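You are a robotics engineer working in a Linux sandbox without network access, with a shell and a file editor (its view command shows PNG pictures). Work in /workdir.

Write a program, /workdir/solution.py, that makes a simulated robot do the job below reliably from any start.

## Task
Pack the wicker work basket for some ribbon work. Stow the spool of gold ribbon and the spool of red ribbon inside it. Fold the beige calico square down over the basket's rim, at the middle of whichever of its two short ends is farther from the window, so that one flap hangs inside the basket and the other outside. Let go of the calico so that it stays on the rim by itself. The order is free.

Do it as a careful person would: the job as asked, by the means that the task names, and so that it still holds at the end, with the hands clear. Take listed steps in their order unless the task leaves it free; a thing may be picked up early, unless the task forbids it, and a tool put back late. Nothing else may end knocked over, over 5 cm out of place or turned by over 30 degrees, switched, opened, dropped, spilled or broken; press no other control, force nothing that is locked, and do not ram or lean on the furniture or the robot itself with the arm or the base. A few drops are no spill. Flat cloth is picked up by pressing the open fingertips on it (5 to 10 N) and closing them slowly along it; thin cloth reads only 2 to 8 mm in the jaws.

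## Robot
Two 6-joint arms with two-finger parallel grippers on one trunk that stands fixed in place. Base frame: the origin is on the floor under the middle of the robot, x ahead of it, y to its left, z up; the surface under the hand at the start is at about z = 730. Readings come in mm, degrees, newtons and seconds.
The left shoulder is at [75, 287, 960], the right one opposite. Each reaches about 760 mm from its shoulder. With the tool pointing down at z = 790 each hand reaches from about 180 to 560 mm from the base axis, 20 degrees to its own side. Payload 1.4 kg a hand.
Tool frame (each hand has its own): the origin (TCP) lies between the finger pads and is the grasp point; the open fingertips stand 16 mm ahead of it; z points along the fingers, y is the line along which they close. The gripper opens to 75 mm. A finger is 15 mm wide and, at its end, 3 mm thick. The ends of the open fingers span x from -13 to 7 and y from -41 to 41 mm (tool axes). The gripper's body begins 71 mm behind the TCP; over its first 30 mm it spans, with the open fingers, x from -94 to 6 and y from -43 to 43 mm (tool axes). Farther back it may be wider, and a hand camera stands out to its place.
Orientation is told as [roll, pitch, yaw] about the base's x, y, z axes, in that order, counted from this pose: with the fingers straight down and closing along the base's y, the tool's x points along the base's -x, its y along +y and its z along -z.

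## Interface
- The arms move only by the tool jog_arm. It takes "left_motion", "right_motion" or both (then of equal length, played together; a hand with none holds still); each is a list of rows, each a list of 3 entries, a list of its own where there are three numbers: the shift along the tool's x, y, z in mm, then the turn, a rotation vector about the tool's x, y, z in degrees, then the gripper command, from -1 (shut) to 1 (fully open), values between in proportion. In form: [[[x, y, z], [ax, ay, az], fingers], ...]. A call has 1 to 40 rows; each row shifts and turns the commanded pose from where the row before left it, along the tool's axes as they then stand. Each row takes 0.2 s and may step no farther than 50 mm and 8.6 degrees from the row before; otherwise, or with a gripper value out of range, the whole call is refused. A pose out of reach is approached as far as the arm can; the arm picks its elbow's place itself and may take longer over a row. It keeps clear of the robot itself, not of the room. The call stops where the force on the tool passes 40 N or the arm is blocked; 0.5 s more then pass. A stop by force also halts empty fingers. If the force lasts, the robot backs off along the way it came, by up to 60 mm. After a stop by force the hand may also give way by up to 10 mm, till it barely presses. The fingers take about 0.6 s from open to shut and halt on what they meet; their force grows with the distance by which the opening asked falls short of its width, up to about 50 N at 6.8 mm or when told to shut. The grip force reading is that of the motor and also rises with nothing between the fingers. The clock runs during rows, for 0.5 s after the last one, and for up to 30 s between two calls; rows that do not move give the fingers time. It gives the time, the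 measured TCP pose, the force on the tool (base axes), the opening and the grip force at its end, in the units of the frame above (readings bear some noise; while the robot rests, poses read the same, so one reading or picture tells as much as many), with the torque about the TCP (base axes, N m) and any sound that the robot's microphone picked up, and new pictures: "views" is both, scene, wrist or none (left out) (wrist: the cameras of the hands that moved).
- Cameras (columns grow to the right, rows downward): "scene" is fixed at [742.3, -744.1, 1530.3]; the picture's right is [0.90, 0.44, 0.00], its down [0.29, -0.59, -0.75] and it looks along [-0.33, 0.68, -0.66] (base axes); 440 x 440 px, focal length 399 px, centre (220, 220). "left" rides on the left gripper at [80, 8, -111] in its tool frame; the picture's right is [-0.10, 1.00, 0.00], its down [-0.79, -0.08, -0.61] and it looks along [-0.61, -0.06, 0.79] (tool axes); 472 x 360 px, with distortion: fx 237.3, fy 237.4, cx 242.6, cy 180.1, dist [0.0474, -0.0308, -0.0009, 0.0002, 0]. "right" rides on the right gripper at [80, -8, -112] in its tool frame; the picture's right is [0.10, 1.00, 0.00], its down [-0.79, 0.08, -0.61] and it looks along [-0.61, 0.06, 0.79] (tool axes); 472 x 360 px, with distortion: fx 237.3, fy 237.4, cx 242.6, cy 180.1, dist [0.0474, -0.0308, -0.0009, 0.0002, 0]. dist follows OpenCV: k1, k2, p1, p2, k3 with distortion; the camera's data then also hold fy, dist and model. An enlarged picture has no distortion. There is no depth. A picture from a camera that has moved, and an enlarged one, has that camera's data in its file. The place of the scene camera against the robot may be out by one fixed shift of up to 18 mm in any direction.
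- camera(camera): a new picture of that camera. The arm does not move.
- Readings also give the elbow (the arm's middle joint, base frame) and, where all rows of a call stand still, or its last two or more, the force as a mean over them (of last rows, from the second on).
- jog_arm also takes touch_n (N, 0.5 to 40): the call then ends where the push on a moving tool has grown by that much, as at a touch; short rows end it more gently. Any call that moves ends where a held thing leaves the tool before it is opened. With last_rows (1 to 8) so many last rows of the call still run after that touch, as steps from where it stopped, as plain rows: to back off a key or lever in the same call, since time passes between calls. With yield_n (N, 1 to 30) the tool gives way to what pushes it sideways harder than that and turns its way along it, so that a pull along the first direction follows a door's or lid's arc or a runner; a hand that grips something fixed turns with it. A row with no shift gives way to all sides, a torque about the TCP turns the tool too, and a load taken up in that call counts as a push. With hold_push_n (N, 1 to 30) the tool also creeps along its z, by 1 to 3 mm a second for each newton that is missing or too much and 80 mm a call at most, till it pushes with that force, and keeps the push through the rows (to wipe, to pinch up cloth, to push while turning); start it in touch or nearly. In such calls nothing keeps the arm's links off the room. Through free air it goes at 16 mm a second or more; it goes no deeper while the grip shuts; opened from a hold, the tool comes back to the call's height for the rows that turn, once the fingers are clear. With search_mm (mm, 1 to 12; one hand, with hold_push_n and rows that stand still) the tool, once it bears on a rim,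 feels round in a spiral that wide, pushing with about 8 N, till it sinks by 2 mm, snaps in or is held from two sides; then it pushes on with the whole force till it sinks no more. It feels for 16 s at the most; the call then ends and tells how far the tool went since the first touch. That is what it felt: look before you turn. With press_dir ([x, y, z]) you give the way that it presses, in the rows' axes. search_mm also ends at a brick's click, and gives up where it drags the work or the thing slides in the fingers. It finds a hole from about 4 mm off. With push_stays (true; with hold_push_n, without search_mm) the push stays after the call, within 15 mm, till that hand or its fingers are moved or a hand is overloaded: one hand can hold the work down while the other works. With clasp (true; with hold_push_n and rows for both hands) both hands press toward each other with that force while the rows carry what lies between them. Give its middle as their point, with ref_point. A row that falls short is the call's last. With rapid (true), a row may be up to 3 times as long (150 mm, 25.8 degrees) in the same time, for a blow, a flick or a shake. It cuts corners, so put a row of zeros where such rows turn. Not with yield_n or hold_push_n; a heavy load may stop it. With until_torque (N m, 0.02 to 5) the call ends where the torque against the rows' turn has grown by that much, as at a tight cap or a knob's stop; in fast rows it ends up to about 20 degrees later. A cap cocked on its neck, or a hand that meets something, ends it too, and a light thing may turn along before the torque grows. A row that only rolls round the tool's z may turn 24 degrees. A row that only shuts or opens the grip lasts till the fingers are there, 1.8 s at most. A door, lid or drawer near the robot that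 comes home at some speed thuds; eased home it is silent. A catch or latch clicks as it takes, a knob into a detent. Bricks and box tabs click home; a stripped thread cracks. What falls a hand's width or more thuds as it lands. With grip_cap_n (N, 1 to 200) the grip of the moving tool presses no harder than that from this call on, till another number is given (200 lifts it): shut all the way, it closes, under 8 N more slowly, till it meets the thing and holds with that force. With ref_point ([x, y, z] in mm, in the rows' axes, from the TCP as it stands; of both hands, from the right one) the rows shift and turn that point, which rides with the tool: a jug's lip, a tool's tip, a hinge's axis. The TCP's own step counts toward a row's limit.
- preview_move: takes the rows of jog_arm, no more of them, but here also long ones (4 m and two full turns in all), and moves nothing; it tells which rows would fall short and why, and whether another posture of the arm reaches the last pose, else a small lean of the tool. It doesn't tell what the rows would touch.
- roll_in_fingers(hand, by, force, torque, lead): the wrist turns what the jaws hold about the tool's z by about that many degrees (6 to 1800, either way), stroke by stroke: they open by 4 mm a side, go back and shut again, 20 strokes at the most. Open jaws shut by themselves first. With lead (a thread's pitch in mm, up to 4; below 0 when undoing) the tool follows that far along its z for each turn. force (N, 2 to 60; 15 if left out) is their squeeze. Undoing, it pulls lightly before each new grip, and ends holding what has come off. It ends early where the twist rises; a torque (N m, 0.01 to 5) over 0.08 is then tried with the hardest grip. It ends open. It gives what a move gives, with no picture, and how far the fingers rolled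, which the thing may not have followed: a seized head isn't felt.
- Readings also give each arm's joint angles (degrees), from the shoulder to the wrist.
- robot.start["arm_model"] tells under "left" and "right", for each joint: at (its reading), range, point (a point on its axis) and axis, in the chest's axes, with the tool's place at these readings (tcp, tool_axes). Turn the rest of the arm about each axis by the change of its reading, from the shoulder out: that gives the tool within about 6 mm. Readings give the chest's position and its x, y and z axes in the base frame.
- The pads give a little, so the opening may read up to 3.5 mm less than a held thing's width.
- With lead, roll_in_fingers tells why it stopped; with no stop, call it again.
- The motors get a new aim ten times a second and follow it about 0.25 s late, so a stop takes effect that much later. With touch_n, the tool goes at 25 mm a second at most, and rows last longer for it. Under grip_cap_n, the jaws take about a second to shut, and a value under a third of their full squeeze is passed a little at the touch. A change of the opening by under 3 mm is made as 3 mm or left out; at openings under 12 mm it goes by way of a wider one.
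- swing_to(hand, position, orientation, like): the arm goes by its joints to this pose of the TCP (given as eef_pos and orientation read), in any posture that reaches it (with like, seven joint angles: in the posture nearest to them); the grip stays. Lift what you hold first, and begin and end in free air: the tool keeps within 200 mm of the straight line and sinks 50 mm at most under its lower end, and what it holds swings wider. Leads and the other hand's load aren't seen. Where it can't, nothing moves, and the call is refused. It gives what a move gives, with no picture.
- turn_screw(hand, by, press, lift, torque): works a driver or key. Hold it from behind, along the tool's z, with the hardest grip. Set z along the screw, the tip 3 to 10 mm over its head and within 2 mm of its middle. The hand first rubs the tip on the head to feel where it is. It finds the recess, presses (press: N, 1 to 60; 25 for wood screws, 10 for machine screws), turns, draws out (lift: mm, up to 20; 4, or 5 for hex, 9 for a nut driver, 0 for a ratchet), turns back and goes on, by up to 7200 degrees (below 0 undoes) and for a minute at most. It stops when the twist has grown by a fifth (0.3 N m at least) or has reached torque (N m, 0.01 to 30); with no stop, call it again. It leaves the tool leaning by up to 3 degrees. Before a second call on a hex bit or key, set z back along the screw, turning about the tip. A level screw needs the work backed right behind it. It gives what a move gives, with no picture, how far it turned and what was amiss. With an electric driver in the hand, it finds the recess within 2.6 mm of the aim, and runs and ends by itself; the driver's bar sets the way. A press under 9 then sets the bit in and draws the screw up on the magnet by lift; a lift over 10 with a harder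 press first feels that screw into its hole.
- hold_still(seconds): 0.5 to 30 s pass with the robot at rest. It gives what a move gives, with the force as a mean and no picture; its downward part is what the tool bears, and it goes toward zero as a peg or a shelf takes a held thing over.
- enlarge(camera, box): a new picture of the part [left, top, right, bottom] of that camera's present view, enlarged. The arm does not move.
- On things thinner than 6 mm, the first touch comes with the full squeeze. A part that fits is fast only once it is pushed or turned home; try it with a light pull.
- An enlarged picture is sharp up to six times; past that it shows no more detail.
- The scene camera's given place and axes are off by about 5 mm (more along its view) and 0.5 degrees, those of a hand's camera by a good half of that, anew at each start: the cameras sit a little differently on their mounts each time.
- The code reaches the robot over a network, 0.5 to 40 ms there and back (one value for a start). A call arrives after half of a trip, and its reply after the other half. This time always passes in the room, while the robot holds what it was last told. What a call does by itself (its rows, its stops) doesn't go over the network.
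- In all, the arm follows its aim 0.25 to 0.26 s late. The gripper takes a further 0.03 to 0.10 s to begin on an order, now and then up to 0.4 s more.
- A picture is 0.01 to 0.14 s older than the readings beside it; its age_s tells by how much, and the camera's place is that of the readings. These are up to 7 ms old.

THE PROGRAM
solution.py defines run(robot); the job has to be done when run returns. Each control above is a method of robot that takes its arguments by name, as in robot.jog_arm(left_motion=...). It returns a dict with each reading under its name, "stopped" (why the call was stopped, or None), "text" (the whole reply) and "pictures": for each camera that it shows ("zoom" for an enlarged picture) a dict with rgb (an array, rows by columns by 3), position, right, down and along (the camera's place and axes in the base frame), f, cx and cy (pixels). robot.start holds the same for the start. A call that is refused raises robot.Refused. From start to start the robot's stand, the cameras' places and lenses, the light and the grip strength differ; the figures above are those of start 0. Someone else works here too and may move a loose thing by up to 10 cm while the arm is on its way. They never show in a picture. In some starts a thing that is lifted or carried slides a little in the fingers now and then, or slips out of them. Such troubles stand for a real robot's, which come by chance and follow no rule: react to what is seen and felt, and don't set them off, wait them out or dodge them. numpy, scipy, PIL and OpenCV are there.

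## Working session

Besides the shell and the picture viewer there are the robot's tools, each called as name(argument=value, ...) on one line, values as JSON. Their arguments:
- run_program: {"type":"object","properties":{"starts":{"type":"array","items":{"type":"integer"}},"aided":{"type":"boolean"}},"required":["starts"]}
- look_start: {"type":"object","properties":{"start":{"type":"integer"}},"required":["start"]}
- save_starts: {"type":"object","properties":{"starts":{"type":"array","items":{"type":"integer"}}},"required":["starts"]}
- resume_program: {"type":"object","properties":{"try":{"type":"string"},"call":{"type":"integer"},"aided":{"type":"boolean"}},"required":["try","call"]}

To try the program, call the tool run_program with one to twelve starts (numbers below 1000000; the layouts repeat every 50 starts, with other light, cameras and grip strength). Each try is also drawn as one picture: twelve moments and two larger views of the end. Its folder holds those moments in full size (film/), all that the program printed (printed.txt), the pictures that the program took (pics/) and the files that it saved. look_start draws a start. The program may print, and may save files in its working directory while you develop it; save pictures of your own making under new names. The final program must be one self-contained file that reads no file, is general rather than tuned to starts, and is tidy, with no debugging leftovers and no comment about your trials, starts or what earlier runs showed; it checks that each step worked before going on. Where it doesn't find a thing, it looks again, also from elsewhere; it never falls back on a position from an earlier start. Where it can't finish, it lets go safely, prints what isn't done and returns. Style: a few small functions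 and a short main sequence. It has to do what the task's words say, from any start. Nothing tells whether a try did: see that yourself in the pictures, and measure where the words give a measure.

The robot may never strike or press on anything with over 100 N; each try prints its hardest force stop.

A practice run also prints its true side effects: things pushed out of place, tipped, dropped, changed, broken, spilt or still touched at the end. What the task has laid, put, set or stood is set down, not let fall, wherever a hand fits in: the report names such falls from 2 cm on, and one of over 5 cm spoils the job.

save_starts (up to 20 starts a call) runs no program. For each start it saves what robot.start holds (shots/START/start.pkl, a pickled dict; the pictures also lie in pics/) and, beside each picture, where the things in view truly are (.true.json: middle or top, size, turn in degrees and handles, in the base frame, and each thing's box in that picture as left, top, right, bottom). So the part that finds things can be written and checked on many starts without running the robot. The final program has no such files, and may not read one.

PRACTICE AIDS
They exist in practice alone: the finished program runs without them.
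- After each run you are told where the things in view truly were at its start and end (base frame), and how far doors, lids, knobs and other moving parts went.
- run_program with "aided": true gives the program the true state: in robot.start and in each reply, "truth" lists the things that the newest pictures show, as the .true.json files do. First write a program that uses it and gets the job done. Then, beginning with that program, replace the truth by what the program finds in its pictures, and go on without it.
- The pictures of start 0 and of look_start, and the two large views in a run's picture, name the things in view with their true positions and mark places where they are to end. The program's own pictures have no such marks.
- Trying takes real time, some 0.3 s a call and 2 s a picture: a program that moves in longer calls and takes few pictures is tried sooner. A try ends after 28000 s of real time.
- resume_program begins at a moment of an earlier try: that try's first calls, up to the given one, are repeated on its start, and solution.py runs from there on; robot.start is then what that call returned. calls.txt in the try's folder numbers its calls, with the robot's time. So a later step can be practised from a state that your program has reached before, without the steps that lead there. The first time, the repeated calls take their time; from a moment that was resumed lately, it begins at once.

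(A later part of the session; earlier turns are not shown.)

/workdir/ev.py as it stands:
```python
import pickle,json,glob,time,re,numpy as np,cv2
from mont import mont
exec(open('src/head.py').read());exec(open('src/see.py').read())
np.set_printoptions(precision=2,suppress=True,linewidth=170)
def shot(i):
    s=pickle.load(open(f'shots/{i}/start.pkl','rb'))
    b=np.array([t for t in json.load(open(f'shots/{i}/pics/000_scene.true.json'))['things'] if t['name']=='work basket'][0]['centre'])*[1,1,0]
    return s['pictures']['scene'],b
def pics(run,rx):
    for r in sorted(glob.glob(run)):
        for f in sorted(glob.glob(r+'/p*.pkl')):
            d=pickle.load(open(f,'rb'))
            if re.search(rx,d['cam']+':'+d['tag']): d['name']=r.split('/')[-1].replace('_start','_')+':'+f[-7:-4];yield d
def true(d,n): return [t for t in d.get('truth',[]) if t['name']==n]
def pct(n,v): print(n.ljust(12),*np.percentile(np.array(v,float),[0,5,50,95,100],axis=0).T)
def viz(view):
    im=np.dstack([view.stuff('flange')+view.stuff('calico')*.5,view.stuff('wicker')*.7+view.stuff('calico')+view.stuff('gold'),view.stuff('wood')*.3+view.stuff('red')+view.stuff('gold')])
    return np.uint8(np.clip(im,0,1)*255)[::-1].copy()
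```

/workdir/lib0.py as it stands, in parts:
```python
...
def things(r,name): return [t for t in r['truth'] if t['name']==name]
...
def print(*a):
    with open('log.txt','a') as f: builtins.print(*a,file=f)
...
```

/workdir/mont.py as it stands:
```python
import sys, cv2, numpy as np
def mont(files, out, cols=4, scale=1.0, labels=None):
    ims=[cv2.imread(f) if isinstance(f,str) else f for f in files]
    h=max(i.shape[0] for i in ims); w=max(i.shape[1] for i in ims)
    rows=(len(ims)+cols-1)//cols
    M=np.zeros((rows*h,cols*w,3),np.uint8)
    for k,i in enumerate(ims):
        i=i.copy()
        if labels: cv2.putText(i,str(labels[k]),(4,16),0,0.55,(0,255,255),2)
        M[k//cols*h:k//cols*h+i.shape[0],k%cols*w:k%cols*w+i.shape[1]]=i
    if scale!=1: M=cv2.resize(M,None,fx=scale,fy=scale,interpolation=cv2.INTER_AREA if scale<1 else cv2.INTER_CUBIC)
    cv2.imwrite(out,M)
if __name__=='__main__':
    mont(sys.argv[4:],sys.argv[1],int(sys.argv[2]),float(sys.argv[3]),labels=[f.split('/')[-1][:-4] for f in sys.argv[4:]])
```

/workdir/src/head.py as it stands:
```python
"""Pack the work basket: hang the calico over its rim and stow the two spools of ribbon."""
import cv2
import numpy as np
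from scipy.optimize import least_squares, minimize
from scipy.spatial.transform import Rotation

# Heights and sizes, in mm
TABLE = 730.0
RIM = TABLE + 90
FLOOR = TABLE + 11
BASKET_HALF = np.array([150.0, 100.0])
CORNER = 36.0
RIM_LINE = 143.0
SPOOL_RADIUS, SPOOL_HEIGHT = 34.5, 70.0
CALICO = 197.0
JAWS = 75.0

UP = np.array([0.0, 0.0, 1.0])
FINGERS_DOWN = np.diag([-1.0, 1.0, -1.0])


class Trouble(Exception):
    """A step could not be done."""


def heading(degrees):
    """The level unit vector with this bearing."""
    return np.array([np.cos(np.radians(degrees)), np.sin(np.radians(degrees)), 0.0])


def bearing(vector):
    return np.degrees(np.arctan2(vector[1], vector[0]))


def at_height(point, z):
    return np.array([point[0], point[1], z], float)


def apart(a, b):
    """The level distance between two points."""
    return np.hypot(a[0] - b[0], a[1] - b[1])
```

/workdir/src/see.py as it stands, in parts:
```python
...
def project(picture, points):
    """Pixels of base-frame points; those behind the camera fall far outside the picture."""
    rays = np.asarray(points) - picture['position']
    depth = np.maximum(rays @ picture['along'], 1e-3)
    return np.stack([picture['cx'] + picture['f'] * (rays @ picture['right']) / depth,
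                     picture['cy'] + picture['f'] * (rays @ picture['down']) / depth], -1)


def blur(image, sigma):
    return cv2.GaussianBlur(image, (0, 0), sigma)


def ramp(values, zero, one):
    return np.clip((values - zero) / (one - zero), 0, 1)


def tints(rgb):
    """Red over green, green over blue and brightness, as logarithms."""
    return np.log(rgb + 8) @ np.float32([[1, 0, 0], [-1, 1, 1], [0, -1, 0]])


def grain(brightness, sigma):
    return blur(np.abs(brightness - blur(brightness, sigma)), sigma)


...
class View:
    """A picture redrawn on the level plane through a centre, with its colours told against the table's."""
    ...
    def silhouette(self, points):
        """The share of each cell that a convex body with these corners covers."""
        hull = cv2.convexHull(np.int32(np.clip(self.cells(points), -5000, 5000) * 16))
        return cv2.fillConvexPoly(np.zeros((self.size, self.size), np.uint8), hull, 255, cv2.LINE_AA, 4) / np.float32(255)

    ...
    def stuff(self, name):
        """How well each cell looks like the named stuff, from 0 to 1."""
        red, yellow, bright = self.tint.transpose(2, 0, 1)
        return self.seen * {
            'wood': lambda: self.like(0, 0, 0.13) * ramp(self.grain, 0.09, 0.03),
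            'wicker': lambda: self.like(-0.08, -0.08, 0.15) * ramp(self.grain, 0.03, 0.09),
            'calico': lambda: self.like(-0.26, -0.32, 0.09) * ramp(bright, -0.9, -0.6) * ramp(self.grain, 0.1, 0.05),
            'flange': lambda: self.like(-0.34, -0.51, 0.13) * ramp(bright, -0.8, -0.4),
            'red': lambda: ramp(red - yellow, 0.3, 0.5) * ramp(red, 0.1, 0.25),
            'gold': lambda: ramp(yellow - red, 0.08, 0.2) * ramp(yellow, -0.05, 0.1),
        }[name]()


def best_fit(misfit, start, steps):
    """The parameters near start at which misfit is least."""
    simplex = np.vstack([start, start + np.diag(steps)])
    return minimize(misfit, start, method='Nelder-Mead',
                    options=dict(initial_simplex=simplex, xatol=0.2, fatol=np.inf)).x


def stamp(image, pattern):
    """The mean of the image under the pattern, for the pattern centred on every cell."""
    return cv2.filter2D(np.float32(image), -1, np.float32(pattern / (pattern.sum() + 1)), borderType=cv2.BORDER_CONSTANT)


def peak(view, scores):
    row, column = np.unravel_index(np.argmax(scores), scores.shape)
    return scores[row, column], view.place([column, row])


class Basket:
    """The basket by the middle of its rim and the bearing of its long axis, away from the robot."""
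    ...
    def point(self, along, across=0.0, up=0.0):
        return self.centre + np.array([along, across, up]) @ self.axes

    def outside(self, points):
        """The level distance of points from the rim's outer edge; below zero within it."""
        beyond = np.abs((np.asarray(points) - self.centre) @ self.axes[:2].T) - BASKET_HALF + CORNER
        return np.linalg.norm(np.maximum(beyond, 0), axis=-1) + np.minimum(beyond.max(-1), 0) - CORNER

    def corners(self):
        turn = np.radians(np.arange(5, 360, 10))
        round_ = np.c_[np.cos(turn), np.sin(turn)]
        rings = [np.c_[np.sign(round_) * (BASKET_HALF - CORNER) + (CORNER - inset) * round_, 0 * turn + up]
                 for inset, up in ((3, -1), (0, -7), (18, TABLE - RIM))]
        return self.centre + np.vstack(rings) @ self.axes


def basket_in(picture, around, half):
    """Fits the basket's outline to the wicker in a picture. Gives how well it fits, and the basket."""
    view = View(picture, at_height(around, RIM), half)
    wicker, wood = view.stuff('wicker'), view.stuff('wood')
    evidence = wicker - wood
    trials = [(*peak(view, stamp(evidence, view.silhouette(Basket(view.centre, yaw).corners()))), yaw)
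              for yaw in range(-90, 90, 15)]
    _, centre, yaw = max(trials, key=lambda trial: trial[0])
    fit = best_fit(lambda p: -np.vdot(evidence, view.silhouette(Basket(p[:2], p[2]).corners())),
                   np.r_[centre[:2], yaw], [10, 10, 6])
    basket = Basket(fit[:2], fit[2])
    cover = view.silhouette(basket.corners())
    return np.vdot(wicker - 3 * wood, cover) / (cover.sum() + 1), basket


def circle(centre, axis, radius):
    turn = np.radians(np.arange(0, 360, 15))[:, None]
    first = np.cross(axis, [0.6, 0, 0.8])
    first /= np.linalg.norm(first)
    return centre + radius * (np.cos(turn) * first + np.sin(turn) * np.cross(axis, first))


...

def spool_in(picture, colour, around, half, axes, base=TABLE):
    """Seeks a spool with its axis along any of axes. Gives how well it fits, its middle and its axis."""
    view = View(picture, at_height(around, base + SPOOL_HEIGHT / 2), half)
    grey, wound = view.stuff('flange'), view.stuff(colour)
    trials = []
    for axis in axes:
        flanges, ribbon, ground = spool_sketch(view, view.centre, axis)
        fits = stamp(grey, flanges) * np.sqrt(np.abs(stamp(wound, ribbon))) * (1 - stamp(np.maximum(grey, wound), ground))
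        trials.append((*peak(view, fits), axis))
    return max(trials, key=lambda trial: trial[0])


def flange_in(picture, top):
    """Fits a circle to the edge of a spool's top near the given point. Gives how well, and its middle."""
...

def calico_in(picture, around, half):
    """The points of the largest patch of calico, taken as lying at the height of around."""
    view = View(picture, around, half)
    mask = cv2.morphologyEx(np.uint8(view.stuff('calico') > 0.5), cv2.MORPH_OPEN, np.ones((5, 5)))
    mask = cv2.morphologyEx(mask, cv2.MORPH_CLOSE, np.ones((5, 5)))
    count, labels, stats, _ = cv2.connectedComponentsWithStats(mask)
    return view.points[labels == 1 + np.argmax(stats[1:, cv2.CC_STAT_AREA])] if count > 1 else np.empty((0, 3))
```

View /workdir/view/a.png

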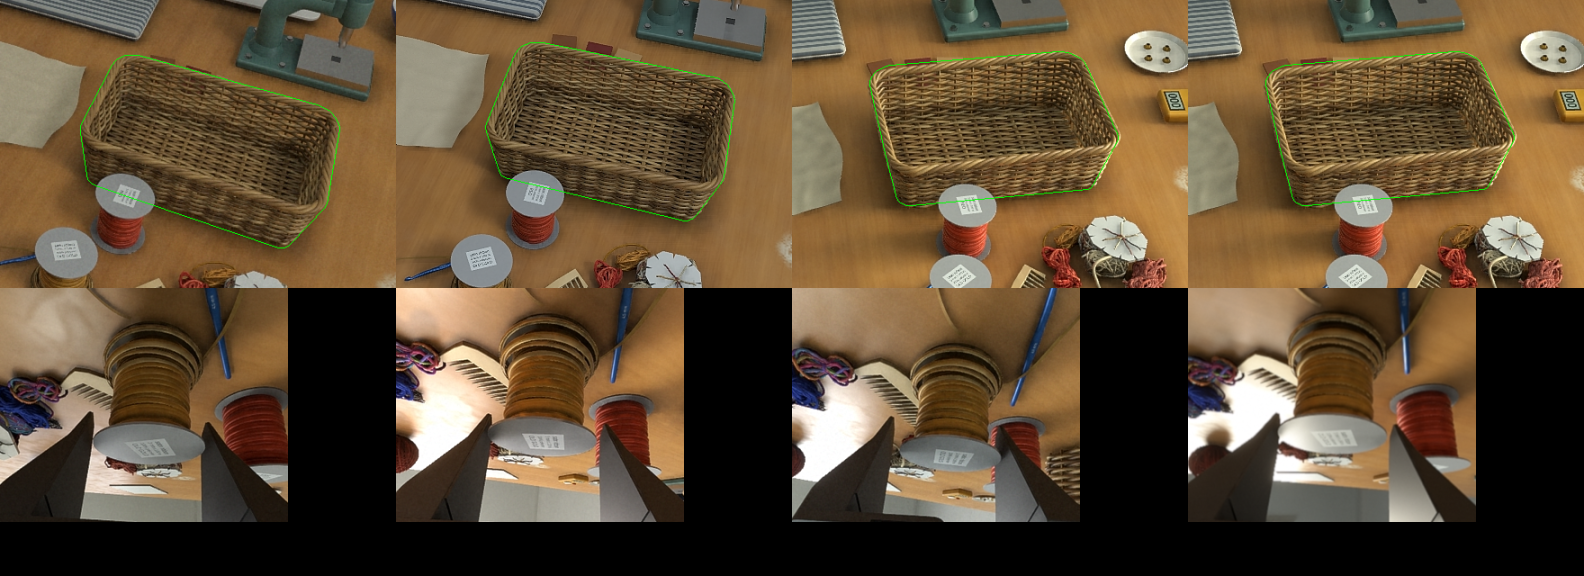

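```bash
cd /workdir && sed -i 's/(18, TABLE - RIM)/(15, TABLE - RIM)/' src/see.py && python3 - <<'EOF'
from ev import *
ims=[]
for run in sorted(glob.glob('runs/014*')):
    D=list(pics(run,':picture$'));ims.append(D[0]['pic']['rgb'][::-1,::-1,::-1].copy())
ims+= [D[1]['pic']['rgb'][::-1,::-1,::-1].copy(),D[2]['pic']['rgb'][::-1,::-1,::-1].copy()]
mont(ims,'view/a.png',4,.8)
P=np.array([shot(i)[0]['position']-shot(i)[1]+[655,110,0] for i in range(60)]);print(sorted([tuple(int(v/10) for v in p) for p in P],key=lambda p:p[1]))
EOF
```

```text
[(77, -97, 174), (28, -95, 181), (111, -94, 153), (81, -90, 179), (59, -85, 139), (106, -85, 168), (68, -85, 134), (68, -82, 139), (46, -82, 142), (90, -80, 184), (46, -78, 149), (54, -78, 148), (60, -75, 150), (73, -72, 147), (123, -72, 165), (51, -72, 154), (83, -71, 143), (69, -69, 153), (50, -69, 157), (119, -69, 171), (51, -68, 159), (85, -68, 144), (79, -67, 150), (78, -67, 150), (31, -67, 157), (51, -67, 159), (58, -66, 158), (74, -63, 157), (100, -63, 135), (69, -62, 159), (31, -62, 162), (61, -62, 162), (79, -61, 155), (34, -61, 163), (54, -61, 163), (24, -60, 162), (34, -60, 164), (21, -59, 161), (82, -59, 155), (14, -56, 160), (101, -54, 145), (83, -54, 159), (109, -52, 135), (109, -51, 135), (80, -49, 163), (106, -41, 146), (115, -36, 138), (117, -27, 138), (145, -17, 163), (118, 0, 137), (104, 20, 149), (113, 23, 135), (100, 25, 146), (92, 31, 150), (79, 37, 156), (81, 42, 150), (91, 43, 141), (73, 43, 151), (49, 52, 151), (57, 57, 145)]
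```

View /workdir/view/a.png

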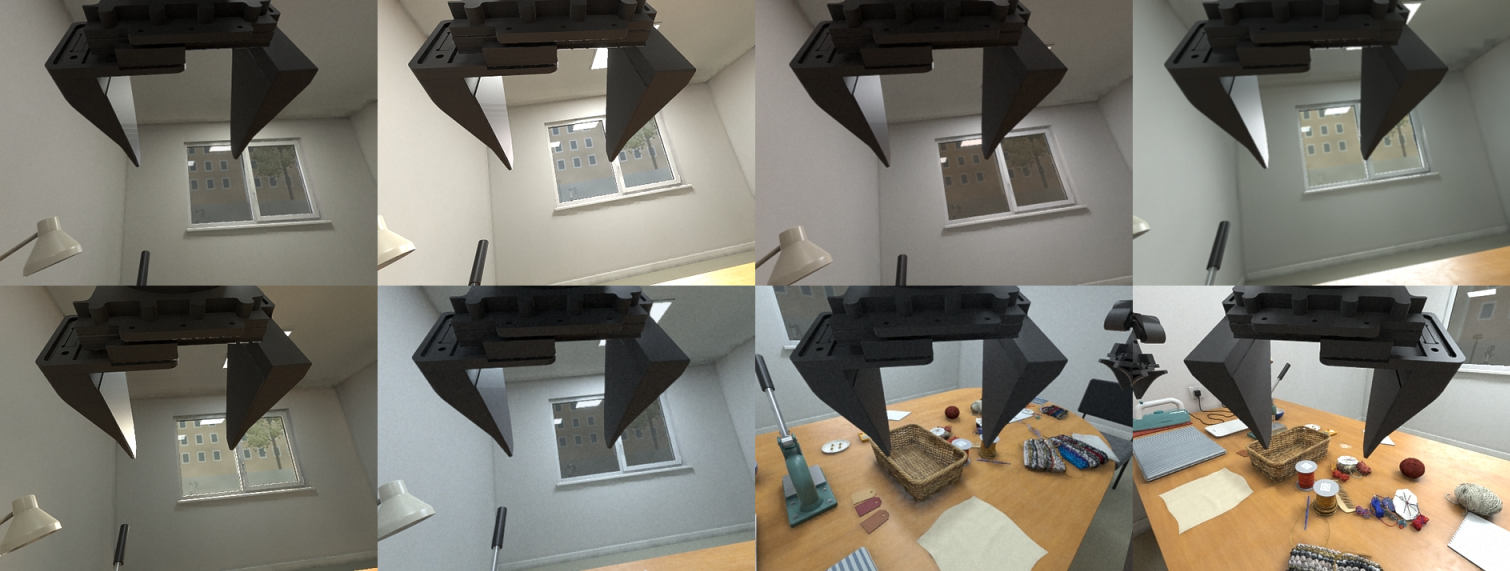

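```bash
cd /workdir && cat > src/head.py <<'EOF'
"""Pack the work basket: hang the calico over its rim and stow the two spools of ribbon.

The left hand hangs the calico and then draws the basket into the right hand's reach by its rim.
The spools are taken by their top flanges and stood in it, and the basket is slid back to its place.
"""
import cv2
import numpy as np
from scipy.optimize import minimize
from scipy.spatial.transform import Rotation

# Lengths are in mm and angles in degrees, in the base frame.
TABLE = 730.0
RIM = TABLE + 90
FLOOR = TABLE + 9
BASKET_HALF = np.array([150.0, 100.0])
CORNER = 36.0
RIM_LINE = 143.0
SPOOL_RADIUS, SPOOL_HEIGHT = 34.5, 70.0
JAWS = 75.0

WORK_AREA = np.array([560.0, 0.0, TABLE])
UP = np.array([0.0, 0.0, 1.0])


class Trouble(Exception):
    """A step went wrong."""


def heading(degrees):
    """The level unit vector with this bearing."""
    return np.array([np.cos(np.radians(degrees)), np.sin(np.radians(degrees)), 0.0])


def bearing(vector):
    return np.degrees(np.arctan2(vector[1], vector[0]))


def at_height(point, z):
    return np.array([point[0], point[1], z], float)


def apart(a, b):
    """The level distance between two points."""
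    return np.hypot(a[0] - b[0], a[1] - b[1])

EOF
cat > src/arm.py <<'EOF'

# ---------------------------------------------------------------- moving

FINGERS_DOWN = np.diag([-1.0, 1.0, -1.0])


def attitude(toward, tilt, twist=0.0):
    """Tool axes: the fingers lean from straight down toward a bearing, twisted about themselves."""
    return Rotation.from_euler('ZYZ', [toward, -tilt, twist], degrees=True).as_matrix() @ FINGERS_DOWN


class Arm:
    """One arm, moved through poses: pairs of a position and the tool's axes."""

    def __init__(self, robot, side):
        self.robot, self.side, self.state = robot, side, robot.start
        self.sign = 1 if side == 'left' else -1
        self.shoulder = np.array([60.0, 300.0 * self.sign, 960.0])
        self.opening = JAWS
        self.way_back = []  # poses that return what the hand carries to where it lay

    @property
    def pos(self):
        return np.array(self.state[self.side + '_eef_pos'])

    @property
    def axes(self):
        angles = self.state[self.side + '_orientation']
        return Rotation.from_euler('xyz', angles, degrees=True).as_matrix() @ FINGERS_DOWN

    @property
    def width(self):
        return self.state[self.side + '_gripper_width']

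    def facing(self, point):
        return bearing(point - self.shoulder)

    def reaches(self, point, axes):
        """Whether the pose leaves the elbow well bent and the wrist short of its stop."""
        wrist = point + axes @ [-44.5, 0, -240.5] - self.shoulder
        out = np.hypot(wrist[0], wrist[1])
        span = np.hypot(out - 20, wrist[2])
        if not 120 < span < 488:
            return False
        forearm = np.arctan2(wrist[2], out - 20) - np.arccos((span ** 2 + 252 ** 2 - 264 ** 2) / (2 * 252 * span))
        lean = np.arctan2(axes[:2, 2] @ wrist[:2] / out, -axes[2, 2])
        return np.degrees(forearm - lean) < 8

    def least_tilt(self, point, toward, twist=0.0, tilt=0.0):
        """The least lean, from tilt on, at which the point is in reach; 90 if it never is."""
        return next((t for t in np.arange(tilt, 75) if self.reaches(point, attitude(toward, t, twist))), 90)

    def pose(self, point, toward, twist=0.0, tilt=0.0):
        """A pose at the point that leans by tilt, or by as much more as the reach needs."""
        tilt = self.least_tilt(point, toward, twist, tilt)
        if tilt == 90:
            raise Trouble(f'it is out of reach of the {self.side} arm')
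        return point, attitude(toward, tilt, twist)

    def near(self, point, axes):
        """The pose with these axes, drawn in toward the shoulder as far as the reach needs."""
        drawn_in = (point - back * heading(self.facing(point)) for back in range(0, 500, 3))
        return next((p for p in drawn_in if self.reaches(p, axes)), point), axes

    def play(self, steps, **options):
        """Runs steps of a shift and a turn in the tool's axes and an opening."""
        rows = [[list(map(float, shift)), list(map(float, turn)), float(2 * opening / JAWS - 1)]
                for shift, turn, opening in steps]
        for i in range(0, len(rows), 40):
            self.state = self.robot.jog_arm(**{self.side + '_motion': rows[i:i + 40]}, **options)
            if self.state['stopped']:
                raise Trouble(self.state['stopped'])

    def move(self, *poses, step=15.0):
        """Goes along straight lines through the poses, by at most step a row."""
        steps, pos, axes = [], self.pos, self.axes
        for goal, goal_axes in poses:
            turn = Rotation.from_matrix(axes.T @ goal_axes).as_rotvec(degrees=True)
            count = int(max(np.linalg.norm(goal - pos) / step, np.linalg.norm(turn) / min(8, step / 3))) + 1
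            for _ in range(count):
                steps.append((axes.T @ (goal - pos) / count, turn / count, self.opening))
                axes = axes @ Rotation.from_rotvec(turn / count, degrees=True).as_matrix()
            pos = goal
        self.play(steps)

    def arrive(self, *poses, step=10.0, within=3.0):
        """Like move, and then takes out what the soft joints have left over."""
        self.move(*poses, step=step)
        for _ in range(3):
            if np.linalg.norm(self.pos - poses[-1][0]) > within:
                self.move(poses[-1], step=8)

    def travel(self, pose):
        """Goes to a pose high over the table and round the shoulder."""
        poses = [pose]
        if abs(self.facing(self.pos) - self.facing(pose[0])) > 45:
            halfway = Rotation.from_matrix([self.axes, pose[1]]).mean().as_matrix()
            way = heading((self.facing(self.pos) + self.facing(pose[0])) / 2)
            poses.insert(0, (at_height(self.shoulder + 320 * way, 990), halfway))
        self.move(*poses, step=40)

    def fingers(self, opening, rows=2, **options):
        """Sets the jaws and gives them some rows' time, with the tool standing still."""
        self.opening = opening
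        self.play([(np.zeros(3), np.zeros(3), opening)] * rows, **options)

    def park(self):
        """Rises and swings out to the side, clear of the work and of the scene camera's view."""
        if self.pos[2] < RIM + 90:
            self.move(self.near(at_height(self.pos, RIM + 110), self.axes), step=20)
        self.opening = JAWS
        rest = at_height(self.shoulder + 280 * heading(62 * self.sign), 1000)
        if np.linalg.norm(self.pos - rest) > 30:
            self.travel((rest, attitude(20 * self.sign, 0)))

    def withdraw(self):
        """Sets down what the hand may still carry, lets go and parks."""
        way_back, self.way_back = self.way_back, []
        if way_back and self.width > 0.8 and 'left the tool' not in (self.state['stopped'] or ''):
            self.arrive(*way_back, within=6)
        if self.opening < 60:
            self.fingers(JAWS)
        self.park()

    def picture(self):
        """The hand camera's whole view, without distortion."""
        rows, columns = self.robot.start['pictures'][self.side]['rgb'].shape[:2]
        return self.robot.enlarge(camera=self.side, box=[0, 0, columns, rows])['pictures']['zoom']

    def overview(self, point, _half):
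        """Aims the hand camera at a point from well above and gives its picture."""
        toward = self.facing(point)
        out = np.clip(apart(point, self.shoulder) - 150, 280, 430)
        place = at_height(self.shoulder + out * heading(toward), 1020)
        tilt = np.degrees(np.arctan2(apart(point, self.shoulder) - out, place[2] - point[2])) - 12
        self.travel(self.near(place, attitude(toward, max(tilt, 0))))
        return self.picture()

EOF
python3 - <<'EOF'
s=open('src/see.py').read()
i=s.index('def basket_in');j=s.index('def circle')
s=s[:i]+'''def basket_in(picture, around, half):
    """Fits the basket's outline to the wicker in a picture. Gives the fit, its centre and the basket."""
    view = View(picture, at_height(around, RIM), half)
    wicker, wood = view.stuff('wicker'), view.stuff('wood')
    evidence = wicker - wood
    trials = [(*peak(view, stamp(evidence, view.silhouette(Basket(view.centre, yaw).corners()))), yaw)
              for yaw in range(-90, 90, 15)]
    _, centre, yaw = max(trials, key=lambda trial: trial[0])
    fit = best_fit(lambda p: -np.vdot(evidence, view.silhouette(Basket(p[:2], p[2]).corners())),
                   np.r_[centre[:2], yaw], [10, 10, 6])
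    basket = Basket(fit[:2], fit[2])
    return mean_under(wicker - 2 * wood, view.silhouette(basket.corners())), basket.centre, basket


'''+s[j:]
s=s.replace('''def peak(view''','''def mean_under(image, pattern):
    return np.vdot(image, pattern) / (pattern.sum() + 1)


def largest_patch(mask):
    count, labels, stats, _ = cv2.connectedComponentsWithStats(mask)
    return labels == (1 + np.argmax(stats[1:, cv2.CC_STAT_AREA]) if count > 1 else -1)


def opened(mask, size):
    return cv2.morphologyEx(np.uint8(mask), cv2.MORPH_OPEN, np.ones((size, size)))


def peak(view''')
s=s.replace('''    def outside(self, points):''','''    def local(self, points):
        return (np.asarray(points) - self.centre) @ self.axes.T

    def outside(self, points):''').replace("np.abs((np.asarray(points) - self.centre) @ self.axes[:2].T)","np.abs(self.local(points)[..., :2])")
s=s.replace('''def spool_in(picture, colour, around, half, axes, base=TABLE):
    """Seeks a spool with its axis along any of axes. Gives how well it fits, its middle and its axis."""
    view = View(picture, at_height(around, base + SPOOL_HEIGHT / 2), half)''','''def spool_in(picture, around, half, colour, axes):
    """Seeks a spool with its axis along any of axes. Gives the fit, its middle and its axis."""
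    view = View(picture, at_height(around, TABLE + SPOOL_HEIGHT / 2), half)''')
i=s.index('def calico_in')
s=s[:i]+'''def calico_in(picture, around, half):
    """The largest patch of calico on the table. Gives its share of the open square, its middle and its points."""
    view = View(picture, at_height(around, TABLE), half)
    top = view.points[opened(view.stuff('wood') + view.stuff('wicker') > 0.5, 5) > 0]
    if len(top) < 3:
        return 0, view.centre, top
    points = view.points[largest_patch(opened((view.stuff('calico') > 0.5) * (view.silhouette(top) > 0.5), 5))]
    return len(points) * (view.scale / 197) ** 2, points.mean(0) if len(points) else view.centre, points


def window_in(picture):
    """The largest busy patch on the plain walls above the horizon. Gives its share of the picture and its bearing."""
    rgb = np.float32(picture['rgb'])
    columns, rows = np.meshgrid(np.arange(rgb.shape[1]) - picture['cx'], np.arange(rgb.shape[0]) - picture['cy'])
    rays = np.dstack([columns, rows, 0 * rows + picture['f']]) @ [picture[key] for key in ('right', 'down', 'along')]
    brightness = tints(blur(rgb, 1))[..., 2]
    busy = grain(brightness, 4)
    fingers = cv2.dilate(opened(brightness < np.median(brightness) - 0.8, 7), np.ones((21, 21)))
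    window = largest_patch(opened((busy > 2 * np.percentile(busy, 30) + 0.006) & (rays[..., 2] > 0) & (fingers == 0), 35))
    return window.mean(), bearing(rays[window].sum(0))

'''
open('src/see.py','w').write(s)
EOF
cat > src/job.py <<'EOF'

# ---------------------------------------------------------------- finding things

class Bench:
    """The two arms, the cameras and what has been seen of the things."""

    def __init__(self, robot):
        self.robot = robot
        self.left, self.right = Arm(robot, 'left'), Arm(robot, 'right')
        self.scene_offset = np.zeros(3)
        self.basket = self.home = self.window = None
        self.spools = {}  # colour: its middle, as last seen on the table
        self.stowed = {}  # colour: its middle, in the basket's own axes

    def scene(self, around, half):
        """The scene camera's picture of the table round a point, with the camera's place corrected."""
        whole = self.robot.start['pictures']['scene']
        corners = [at_height(around - self.scene_offset + half * heading(a), z) for a in range(0, 360, 30) for z in (TABLE, RIM)]
        pixels, size = project(whole, corners), np.array(whole['rgb'].shape[1::-1])
        low = np.clip(pixels.min(0), 0, size - 80)
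        high = np.clip(pixels.max(0), low + 80, size)
        picture = self.robot.enlarge(camera='scene', box=[int(v) for v in (*low, *high)])['pictures']['zoom']
        return dict(picture, position=picture['position'] + self.scene_offset)

    def search(self, name, seek, around, enough):
        """Looks widely and then closely with the scene camera and, failing that, with each hand's."""
        hands = sorted((self.left, self.right), key=lambda arm: apart(arm.shoulder, around))
        for start in (around, WORK_AREA):
            for arm in (None, *hands):
                look = arm.overview if arm else self.scene
                guess = seek(look(start, 450), start, 450)[1]
                found = seek(look(guess, 220), guess, 260)
                if arm:
                    arm.park()
                if found[0] > enough:
                    return found[1:]
        raise Trouble(f'{name} is not to be seen')

    def find_basket(self):
        self.basket = self.search('the basket', basket_in, self.basket.centre if self.basket else WORK_AREA, 0.42)[1]
        return self.basket

    def check_basket(self):
        """Objects if bare table shows where the basket was seen, however much of it an arm hides."""
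        view = View(self.scene(self.basket.centre, 220), self.basket.centre, 260)
        if mean_under(view.stuff('wood'), cv2.erode(view.silhouette(self.basket.corners()), np.ones((7, 7)))) > 0.06:
            raise Trouble('the basket has moved')

    def find_spool(self, colour, may_lie=False):
        """The spool's middle and axis."""
        axes = [UP] + [heading(a) for a in range(0, 180, 10) if may_lie]
        self.spools[colour], axis = self.search(f'the {colour} spool', lambda *where: spool_in(*where, colour, axes),
                                                self.spools.get(colour, WORK_AREA), 0.42)
        return self.spools[colour], axis


def find_window(bench):
    """Looks round the room with the hand cameras for the window's bearing."""
    for arm, toward in ((bench.left, -10), (bench.right, 0), (bench.left, 60), (bench.right, -60)):
        arm.travel((at_height(arm.shoulder + 420 * heading(toward), 1180), attitude(toward, 80)))
        share, direction = window_in(arm.picture())
        arm.park()
        if share > 0.02:
            bench.window = direction
            return
    raise Trouble('the window is not to be seen')


def sight_spool(arm, middle, toward, tilt):
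    """Hovers behind a standing spool until two looks agree. Gives its top as this hand measures it."""
    top, last = at_height(middle, TABLE + SPOOL_HEIGHT), None
    tilt = min(tilt, 42)
    hover = lambda back, up: arm.near(top - back * heading(toward) + up * UP, attitude(toward, tilt))
    arm.travel(hover(90, tilt + 60))
    for _ in range(8):
        arm.move(hover(55, tilt + 22))
        fit, top = flange_in(arm.picture(), top)
        if fit < 0.42 or abs(top[2] - TABLE - SPOOL_HEIGHT) > 35:
            raise Trouble('no spool stands where it was seen')
        if last is not None and np.linalg.norm(top - last) < 3.5:
            return top
        last = top
    raise Trouble('the spool does not keep still')


def align_scene_camera(bench):
    """Corrects the scene camera's place by a spool that both it and the right hand see."""
    arm = bench.right

    def scene_sighting(middle):
        picture = bench.scene(middle, 120)
        fit, top = flange_in(picture, at_height(middle, TABLE + SPOOL_HEIGHT))
        ray = top - picture['position']
        return fit, top + ray * (TABLE + SPOOL_HEIGHT - top[2]) / ray[2]

    for colour in ('gold', 'red'):
        middle, _ = bench.find_spool(colour)
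        fit, before = scene_sighting(middle)
        if fit > 0.6:
            top = sight_spool(arm, middle, arm.facing(middle), 32)
            arm.park()
            fit, after = scene_sighting(top)
            if fit < 0.6 or apart(before, after) > 5:
                raise Trouble('the spool has moved')
            bench.scene_offset = at_height(bench.scene_offset + top - after, 0)
            return


# ---------------------------------------------------------------- the calico

PINCH_OPENING = 50.0
FOLD_RADIUS = 60.0


def pinch_point(points, basket):
    """Where to pinch the calico: by the middle of its edge next to the basket, with room for the hand."""
    along, across, _ = basket.local(points).T
    middle = np.percentile(across, [3, 97]).mean()
    off = np.abs(across - middle)
    edge = np.percentile(along[off < off.min() + 15], 98)
    return at_height(basket.point(min(edge - PINCH_OPENING / 2 - 6, -BASKET_HALF[0] - 55), middle), TABLE)


def pinch_calico(bench):
    """Pinches up the calico from the table with the left hand."""
    arm, basket = bench.left, bench.basket
    spot = pinch_point(bench.search('the calico', calico_in, basket.point(-300), 0.06)[1], basket)
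    for _ in range(3):
        arm.travel(arm.pose(spot + 55 * basket.axes[1] + 130 * UP, basket.yaw, -90))
        share, _, points = calico_in(arm.picture(), spot - 50 * basket.axes[0], 190)
        if share < 0.04:
            raise Trouble('the calico does not lie where it was seen')
        spot, before = pinch_point(points, basket), spot
        if apart(spot, before) < 25:
            break
    spot = spot + (before - spot) @ basket.axes[1] * basket.axes[1] / 2
    lean = min(arm.least_tilt(spot + 18 * UP, basket.yaw, -90, -4) + 4, 25)
    above = lambda height: arm.pose(spot + height * UP, basket.yaw, -90, lean + 7)
    arm.opening = PINCH_OPENING
    arm.move(above(90), step=25)
    arm.arrive(above(40), step=15, within=4)
    arm.move(above(20), step=8)
    arm.fingers(PINCH_OPENING, 7, hold_push_n=8)
    # The hand is never quite level: rocking it as it closes makes both fingertips bear on the cloth.
    openings = np.linspace(PINCH_OPENING, 0, 17)
    rocks = np.diff(np.interp(openings, [0, 16, PINCH_OPENING], [-1, -8, 7]))
    pivot = -arm.axes.T @ basket.axes[1]
    arm.opening = 0
    arm.play([(np.zeros(3), rock * pivot, opening) for rock, opening in zip([*rocks, 0], [*openings[1:], 0])], hold_push_n=8)
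    arm.way_back = [above(120), above(35)]
    arm.move((arm.pos + 50 * UP, arm.axes))
    if arm.width < 0.8:
        raise Trouble('the pinch took no cloth')


def fold_over_rim(bench):
    """Draws the pinched calico up the near wall and down into the basket, and lets go."""
    arm, basket = bench.left, bench.basket

    def tips_at(inward, up):
        tips = basket.point(inward - RIM_LINE, 6, up)
        axes = arm.pose(tips + 10 * UP, basket.yaw, -90, 10)[1]
        return arm.pose(tips - 16 * axes[:, 2], basket.yaw, -90, 10)

    end = min(130, 150 - arm.least_tilt(basket.point(FOLD_RADIUS - RIM_LINE), basket.yaw, -90))
    arc = [tips_at(FOLD_RADIUS * np.sin(a), FOLD_RADIUS * np.cos(a)) for a in np.radians([37, *np.linspace(60, end, 4)])]
    way_out = [tips_at(FOLD_RADIUS, 15), tips_at(FOLD_RADIUS - 10, 80)]
    arm.move(tips_at(-90, 40))
    bench.check_basket()
    arm.move(tips_at(-45, 80), tips_at(0, 90), tips_at(30, 90))
    arm.arrive(arc[0], within=5)
    arm.arrive(*arc[1:], within=5)
    arm.way_back = []
    arm.fingers(20)
    arm.move(*way_out, step=12)


def calico_hangs(bench):
    """Whether the calico covers the middle of the near wall from the rim down, with little of it on the table.

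    The rest of the square then has to hang inside.
    """
    arm, basket = bench.left, bench.basket
    arm.travel(arm.pose(basket.point(-RIM_LINE - 90, 0, 100), basket.yaw, 0, 12))
    view = View(arm.picture(), basket.point(-RIM_LINE), 200, scale=1.5)
    arm.park()
    cloth = view.stuff('cloth')

    def covered(along, up, half_width):
        patch = [basket.point(a, across, z) for a, z in zip(along, up) for across in (-half_width, half_width)]
        return mean_under(cloth, view.silhouette(patch))

    return covered((-150, -150), (-8, -38), 25) > 0.6 and covered((-200, -230), (-90, -90), 60) < 0.3


def hang_calico(bench):
    basket = bench.find_basket()
    if bench.window is None:
        find_window(bench)
    if heading(bench.window) @ basket.axes[0] < 0:
        raise Trouble('the end farther from the window is out of reach')
    if not calico_hangs(bench):
        pinch_calico(bench)
        fold_over_rim(bench)
        bench.left.park()
        bench.find_basket()
        if not calico_hangs(bench):
            raise Trouble('the calico does not hang on the rim')


# ---------------------------------------------------------------- the basket

def slide_basket(bench, goal):
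    """One stroke: takes the basket by the middle of its near end and slides it toward the goal."""
    arm, basket = bench.left, bench.basket
    start, end = (b.point(-RIM_LINE - 6, 0, -12) for b in (basket, goal))
    lean_for = lambda: max(arm.least_tilt(p + 6 * UP, b.yaw, -90) for p, b in ((start, basket), (end, goal)))
    if lean_for() > 28 and apart(start, end) > 150:
        end = start + (end - start) * 130 / apart(start, end)
    tilt = lean_for()
    grip, release = arm.pose(start, basket.yaw, -90, tilt), arm.pose(end, goal.yaw, -90, tilt)
    arm.opening = 64
    arm.travel(arm.near(start + 130 * UP, grip[1]))
    arm.arrive(arm.near(start + 55 * UP, grip[1]), step=15, within=5)
    bench.check_basket()
    arm.arrive(grip)
    arm.fingers(0, 3, grip_cap_n=20)
    if not 5 < arm.width < 40:
        raise Trouble('the jaws did not take the rim')
    if bench.home is None:
        bench.home = basket
    arm.arrive((start + 6 * UP, grip[1]), (end + 6 * UP, release[1]), release, step=9, within=4)
    arm.fingers(64)
    arm.move((arm.pos - 70 * arm.axes[:, 2], arm.axes))
    arm.park()


def bring_basket(bench, goal_for):
    """Slides the basket until it is near the goal that goal_for names for it."""
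    for _ in range(4):
        basket = bench.find_basket()
        goal = goal_for(basket)
        if apart(basket.centre, goal.centre) < 22 and abs(basket.yaw - goal.yaw) < 12:
            return
        slide_basket(bench, goal)
    raise Trouble('the basket does not come to its place')


def draw_basket_near(bench):
    """Draws the basket past the spools until the right hand reaches well into it."""
    arm = bench.right

    def goal_for(basket):
        spots = [basket.point(*spot, -18) for spot in SPOTS[:2]]
        pull = next((d for d in range(0, 400, 5) if all(
            arm.least_tilt(p - d * basket.axes[0], arm.facing(p - d * basket.axes[0])) <= 36 for p in spots)), 0)
        beside = [basket.local(p)[1] for colour, p in bench.spools.items() if colour not in bench.stowed]
        aside = np.clip(max(beside, default=-200) + BASKET_HALF[1] + SPOOL_RADIUS + 25, 0, 0.3 * pull)
        return Basket(basket.point(-pull - 12 - aside, aside) if pull > 10 else basket.centre, (bench.home or basket).yaw)

    bring_basket(bench, goal_for)


def return_basket(bench):
    if bench.home:
        bring_basket(bench, lambda basket: bench.home)


# ---------------------------------------------------------------- the spools

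SPOTS = [(15, -28), (-52, 28), (-52, -28), (15, 28), (-52, 0), (60, -28), (60, 28)]
FLANGE_IN_JAWS = np.array([-8.0, 0.0, -6.0])
CORE_IN_JAWS = np.array([-12.0, 0.0, 4.0])
HAND_OUTLINE = np.array(
    [[x, y, z] for y in (-41, 41) for z in np.linspace(16, -71, 7) for x in (7, -13 + 0.93 * (z - 16))]
    + [[80 + x, y, -111 + z] for x in (-15, 15) for y in (-22, 0, 22) for z in (-15, 15)])


def clearance(bench, colour, *poses):
    """How far the open hand and its camera stay from the table, the basket's wall and the other spool."""
    points = np.vstack([pos + HAND_OUTLINE @ axes.T for pos, axes in poses])
    gap = lambda level, top: np.hypot(np.maximum(level, 0), np.maximum(points[:, 2] - top, 0)).min()
    gaps = [gap(np.abs(bench.basket.outside(points) + 9) - 9, RIM), gap(0, TABLE - 8)]
    for other, middle in bench.spools.items():
        middle = bench.basket.point(*bench.stowed[other]) if other in bench.stowed else middle
        if other != colour:
            gaps.append(gap(np.linalg.norm((points - middle)[:, :2], axis=1) - SPOOL_RADIUS, FLOOR + SPOOL_HEIGHT))
    return min(gaps)


class Grasp:
    """A way to hold a spool: a standing one across its top flange, a lying one across its core."""

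    def __init__(self, arm, toward, tilt, twist, standing):
        self.arm, self.toward, self.tilt, self.twist, self.standing = arm, toward, tilt, twist, standing
        self.axes = attitude(toward, tilt, twist)

    def at(self, middle, back=0.0, up=0.0):
        """The hand's pose for a spool with this middle, or so far back and up from it."""
        hold = middle + SPOOL_HEIGHT / 2 * UP - self.axes @ FLANGE_IN_JAWS if self.standing else middle - self.axes @ CORE_IN_JAWS
        return hold - back * heading(self.toward) + up * UP, self.axes

    def approach(self, middle, run_up):
        """The poses before the hold: level from behind a flange, so that it centres itself, else along the fingers."""
        if self.standing:
            return [self.arm.near(*self.at(middle, run_up, 50)), self.at(middle, run_up)]
        return [self.at(middle, d * np.sin(np.radians(self.tilt)), d * np.cos(np.radians(self.tilt))) for d in (110, 55)]


def plan_pick(bench, colour, middle, axis):
    """The grasp, and the length of its run-up, that leans least while it keeps clear."""
    plans, standing = [], axis[2] > 0.5
    for arm in (bench.right, bench.left):
        for turn in range(-30, 31, 10):
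            toward = arm.facing(middle) + turn
            for tilt in range(32 if standing else 0, 72, 2):
                along = attitude(toward, tilt).T @ axis
                twist = 0 if standing else (90 - bearing(along)) % 180 - 90
                grasp = Grasp(arm, toward, tilt, twist, standing)
                if arm.reaches(*grasp.at(middle)):
                    for run_up in (42, 22):
                        gap = clearance(bench, colour, *grasp.approach(middle, run_up), grasp.at(middle))
                        cost = tilt + 0.3 * abs(turn) - 0.4 * run_up + 5 * arm.sign + 3 * max(0, 14 - gap)
                        plans += [(cost, grasp, run_up)] * int(gap > 1)
                    break
    if not plans:
        raise Trouble(f'no hand gets at the {colour} spool')
    return min(plans, key=lambda plan: plan[0])[1:]


def plan_place(bench, colour, held):
    """A free spot in the basket, and the grasp turned so that it reaches there and keeps clear."""
    plans, arm = [], held.arm
    for rank, spot in enumerate(SPOTS):
        middle = at_height(bench.basket.point(*spot), FLOOR + SPOOL_HEIGHT / 2)
        if all(apart(spot, other) > 80 for other in bench.stowed.values()):
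            for turn in range(-20, 21, 10):
                for change in range(-26, 13, 2):
                    grasp = Grasp(arm, arm.facing(middle) + turn, held.tilt + change, held.twist, held.standing)
                    if arm.reaches(*grasp.at(middle)):
                        gap = clearance(bench, colour, grasp.at(middle), grasp.at(middle, 20, 30))
                        cost = 10 * rank + 0.3 * abs(turn) + abs(change) + 3 * max(0, 14 - gap)
                        plans += [(cost, grasp, middle)] * int(gap > 1)
    if not plans:
        raise Trouble(f'no free spot in the basket is in reach for the {colour} spool')
    return min(plans, key=lambda plan: plan[0])[1:]


def pick_spool(bench, colour, middle, axis):
    """Takes the spool and lifts it higher than the rim. Gives the grasp and the hand's error in height."""
    grasp, run_up = plan_pick(bench, colour, middle, axis)
    arm = grasp.arm
    if grasp.standing:
        seen = sight_spool(arm, middle, grasp.toward, grasp.tilt) - SPOOL_HEIGHT / 2 * UP
    else:
        arm.travel(arm.near(*grasp.at(middle, 60, 130)))
        fit, seen, axis = spool_in(arm.picture(), middle, 110, colour, [heading(a) for a in range(0, 180, 5)])
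        seen = seen if fit > 0.3 else middle
    bench.spools[colour] = at_height(seen, middle[2])
    grasp, run_up = plan_pick(bench, colour, bench.spools[colour], axis)
    if grasp.arm is not arm:
        raise Trouble('the spool has moved')
    plan_place(bench, colour, grasp)
    arm.arrive(*grasp.approach(seen, run_up))
    arm.arrive(grasp.at(seen), step=8)
    arm.fingers(0, 5, grip_cap_n=16)
    if arm.width < (62 if grasp.standing else 45):
        raise Trouble('the jaws did not take the spool')
    lift = [arm.near(*grasp.at(seen, back, up)) for back, up in ((0, 25), (15, 122))]
    arm.way_back = [*lift[::-1], grasp.at(seen)]
    arm.move(*lift)
    return grasp, seen[2] - middle[2]


def place_spool(bench, colour, held, height_error):
    """Sets the held spool down on the basket's floor, lets go and looks that it stays there."""
    arm = held.arm
    bench.check_basket()
    grasp, middle = plan_place(bench, colour, held)
    goal = middle + height_error * UP
    over = arm.pose(grasp.at(goal, 5, 112)[0], grasp.toward, grasp.twist, grasp.tilt)
    arm.arrive(over, step=18, within=6)
    arm.way_back.insert(0, over)
    bench.check_basket()
    arm.arrive(arm.pose(grasp.at(goal, 0, 25)[0], grasp.toward, grasp.twist, grasp.tilt), step=12)
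    arm.arrive(grasp.at(goal, 0, -3), step=6, within=4)
    arm.way_back = []
    arm.fingers(JAWS, 3)
    arm.move(grasp.at(goal, 20, 30), arm.near(*grasp.at(goal, 50, 80)), step=10)
    if held.standing:
        fit, top = flange_in(arm.picture(), goal + SPOOL_HEIGHT / 2 * UP)
        if fit > 0.42 and bench.basket.outside(top) < -30:
            bench.stowed[colour] = bench.basket.local(top)
    arm.park()


def stow_spool(bench, colour):
    """Stows the spool wherever it is now: after a mishap it may lie on its side, or in the basket already."""
    for again in (False, True):
        if colour in bench.stowed:
            return
        draw_basket_near(bench)
        middle, axis = bench.find_spool(colour, may_lie=True)
        if bench.basket.outside(middle) < -20:
            bench.stowed[colour] = bench.basket.local(middle)
            return
        if again:
            raise Trouble('the spool did not stay in the basket')
        place_spool(bench, colour, *pick_spool(bench, colour, middle, axis))


# ---------------------------------------------------------------- the job

def attempt(bench, step, *details, tries=4):
    """Tries a step until it works, with the hands cleared in between. Gives the last trouble, if it never did."""
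    for _ in range(tries):
        try:
            return step(bench, *details)
        except (Trouble, bench.robot.Refused) as error:
            trouble = str(error)
        for arm in (bench.left, bench.right) * 2:
            try:
                arm.withdraw()
            except (Trouble, bench.robot.Refused):
                pass
    return trouble


def survey(bench):
    for arm in (bench.left, bench.right):
        arm.park()
    align_scene_camera(bench)
    bench.find_spool('red')


def run(robot):
    bench = Bench(robot)
    attempt(bench, survey)
    troubles = {'calico on the rim': attempt(bench, hang_calico, tries=6)}
    for colour in ('gold', 'red'):
        troubles[f'{colour} spool in the basket'] = attempt(bench, stow_spool, colour, tries=6)
    troubles['basket back in its place'] = attempt(bench, return_basket)
    troubles['calico on the rim'] = attempt(bench, hang_calico, tries=3)
    for part, trouble in troubles.items():
        print(f'NOT DONE: {part}: {trouble}' if trouble else f'done: {part}')
EOF
python3 - <<'EOF'
s=open('/workdir/src/see.py').read()
s=s.replace("""            'flange':""","""            'cloth': lambda: ramp(-red - yellow, 0.08, 0.2) * ramp(self.grain, 0.08, 0.04),
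            'flange':""")
open('/workdir/src/see.py','w').write(s)
EOF
cat > ev4.py <<'EOF'
from ev import *
for d in pics('runs/01[14]*',':picture$'):
    if d['pic']['along'][2]>0: print(np.round(window_in(d['pic']),3),end=' ')
print()
ims=[]
for d in pics('runs/014*','picture<drape'):
    b=true(d,'work basket')[0];B=Basket(b['centre'],b['yaw']);v=View(d['pic'],B.point(-143),200,1.5);c=v.stuff('cloth')
    def cov(al,up,w,im=c): return mean_under(im,v.silhouette([B.point(a,x,z) for a,z in zip(al,up) for x in(-w,w)]))
    print(d['name'],np.array([cov((-150,-150),(-8,-38),25),cov((-200,-230),(-90,-90),60)]),np.array([cov((-150,-150),(-8,-38),25,v.tint[...,k]) for k in range(3)]),cov((-150,-150),(-8,-38),25,v.grain));ims.append(np.uint8(np.dstack([c,v.stuff('wicker'),v.stuff('wood')*.5])*255))
E=[]
for i in range(60):
    pic,b=shot(i);q,m,P=calico_in(pic,b+[-300,0,0],450);P=P-b-[-295,41,0];E.append([q,*np.percentile(P[:,0],[1,99]),np.percentile(P[:,1],[2,98]).mean()])
pct('calico',E)
for d in pics('runs/014*','picture<pinch'):
    if d['pic']['position'][2]>920:
        c=true(d,'calico square')[0];q,m,P=calico_in(d['pic'],c['centre'],190);P=P-c['centre'];print(f'{q:.2f}',np.percentile(P[:,0],[1,99]).round(),np.percentile(P[:,1],[2,98]).round(),end='; ')
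        v=View(d['pic'],at_height(c['centre'],730),200,1.5);ims.append(viz(v))
mont(ims[:12],'view/a.png',6,.9)
EOF
python3 ev4.py
```

```text
[  0.03 -29.09] [ 0.04 -7.36] [  0.03 -29.07] [ 0.04 -7.25] [ 0.03 -8.3 ] [ 0.04 -7.36] [ 0.03 -7.31] [ 0.03 -8.65] 
014_0:016 [1.   0.26] [-0.16 -0.23 -0.17] 0.012444385
014_11:016 [1.   0.15] [-0.11 -0.17 -0.3 ] 0.008731701
014_2:020 [0.97 0.2 ] [-0.2  -0.24 -0.03] 0.018947104
014_3:020 [1.   0.18] [-0.19 -0.23 -0.1 ] 0.0050150445
014_4:016 [1.   0.17] [-0.14 -0.18 -0.18] 0.008624288
014_7:016 [1.   0.34] [-0.08 -0.17 -0.38] 0.015265493
calico       [0.7  0.77 0.98 1.04 1.06] [-129.  -119.1  -99.   -80.8  -67. ] [ 41.  53.  93. 111. 119.] [-32.   -17.1    2.5   23.05  32.  ]
0.83 [-104.   96.] [-84.  74.]; 0.92 [-96.  98.] [-108.   78.]; 0.96 [-116.   88.] [-96.  88.]; 0.86 [-114.   86.] [-96.  68.]; 0.90 [-78. 112.] [-116.   76.]; 0.90 [-80. 110.] [-116.   76.]; 0.86 [-92. 100.] [-88.  86.]; 0.89 [-86. 104.] [-110.   78.]; 
```

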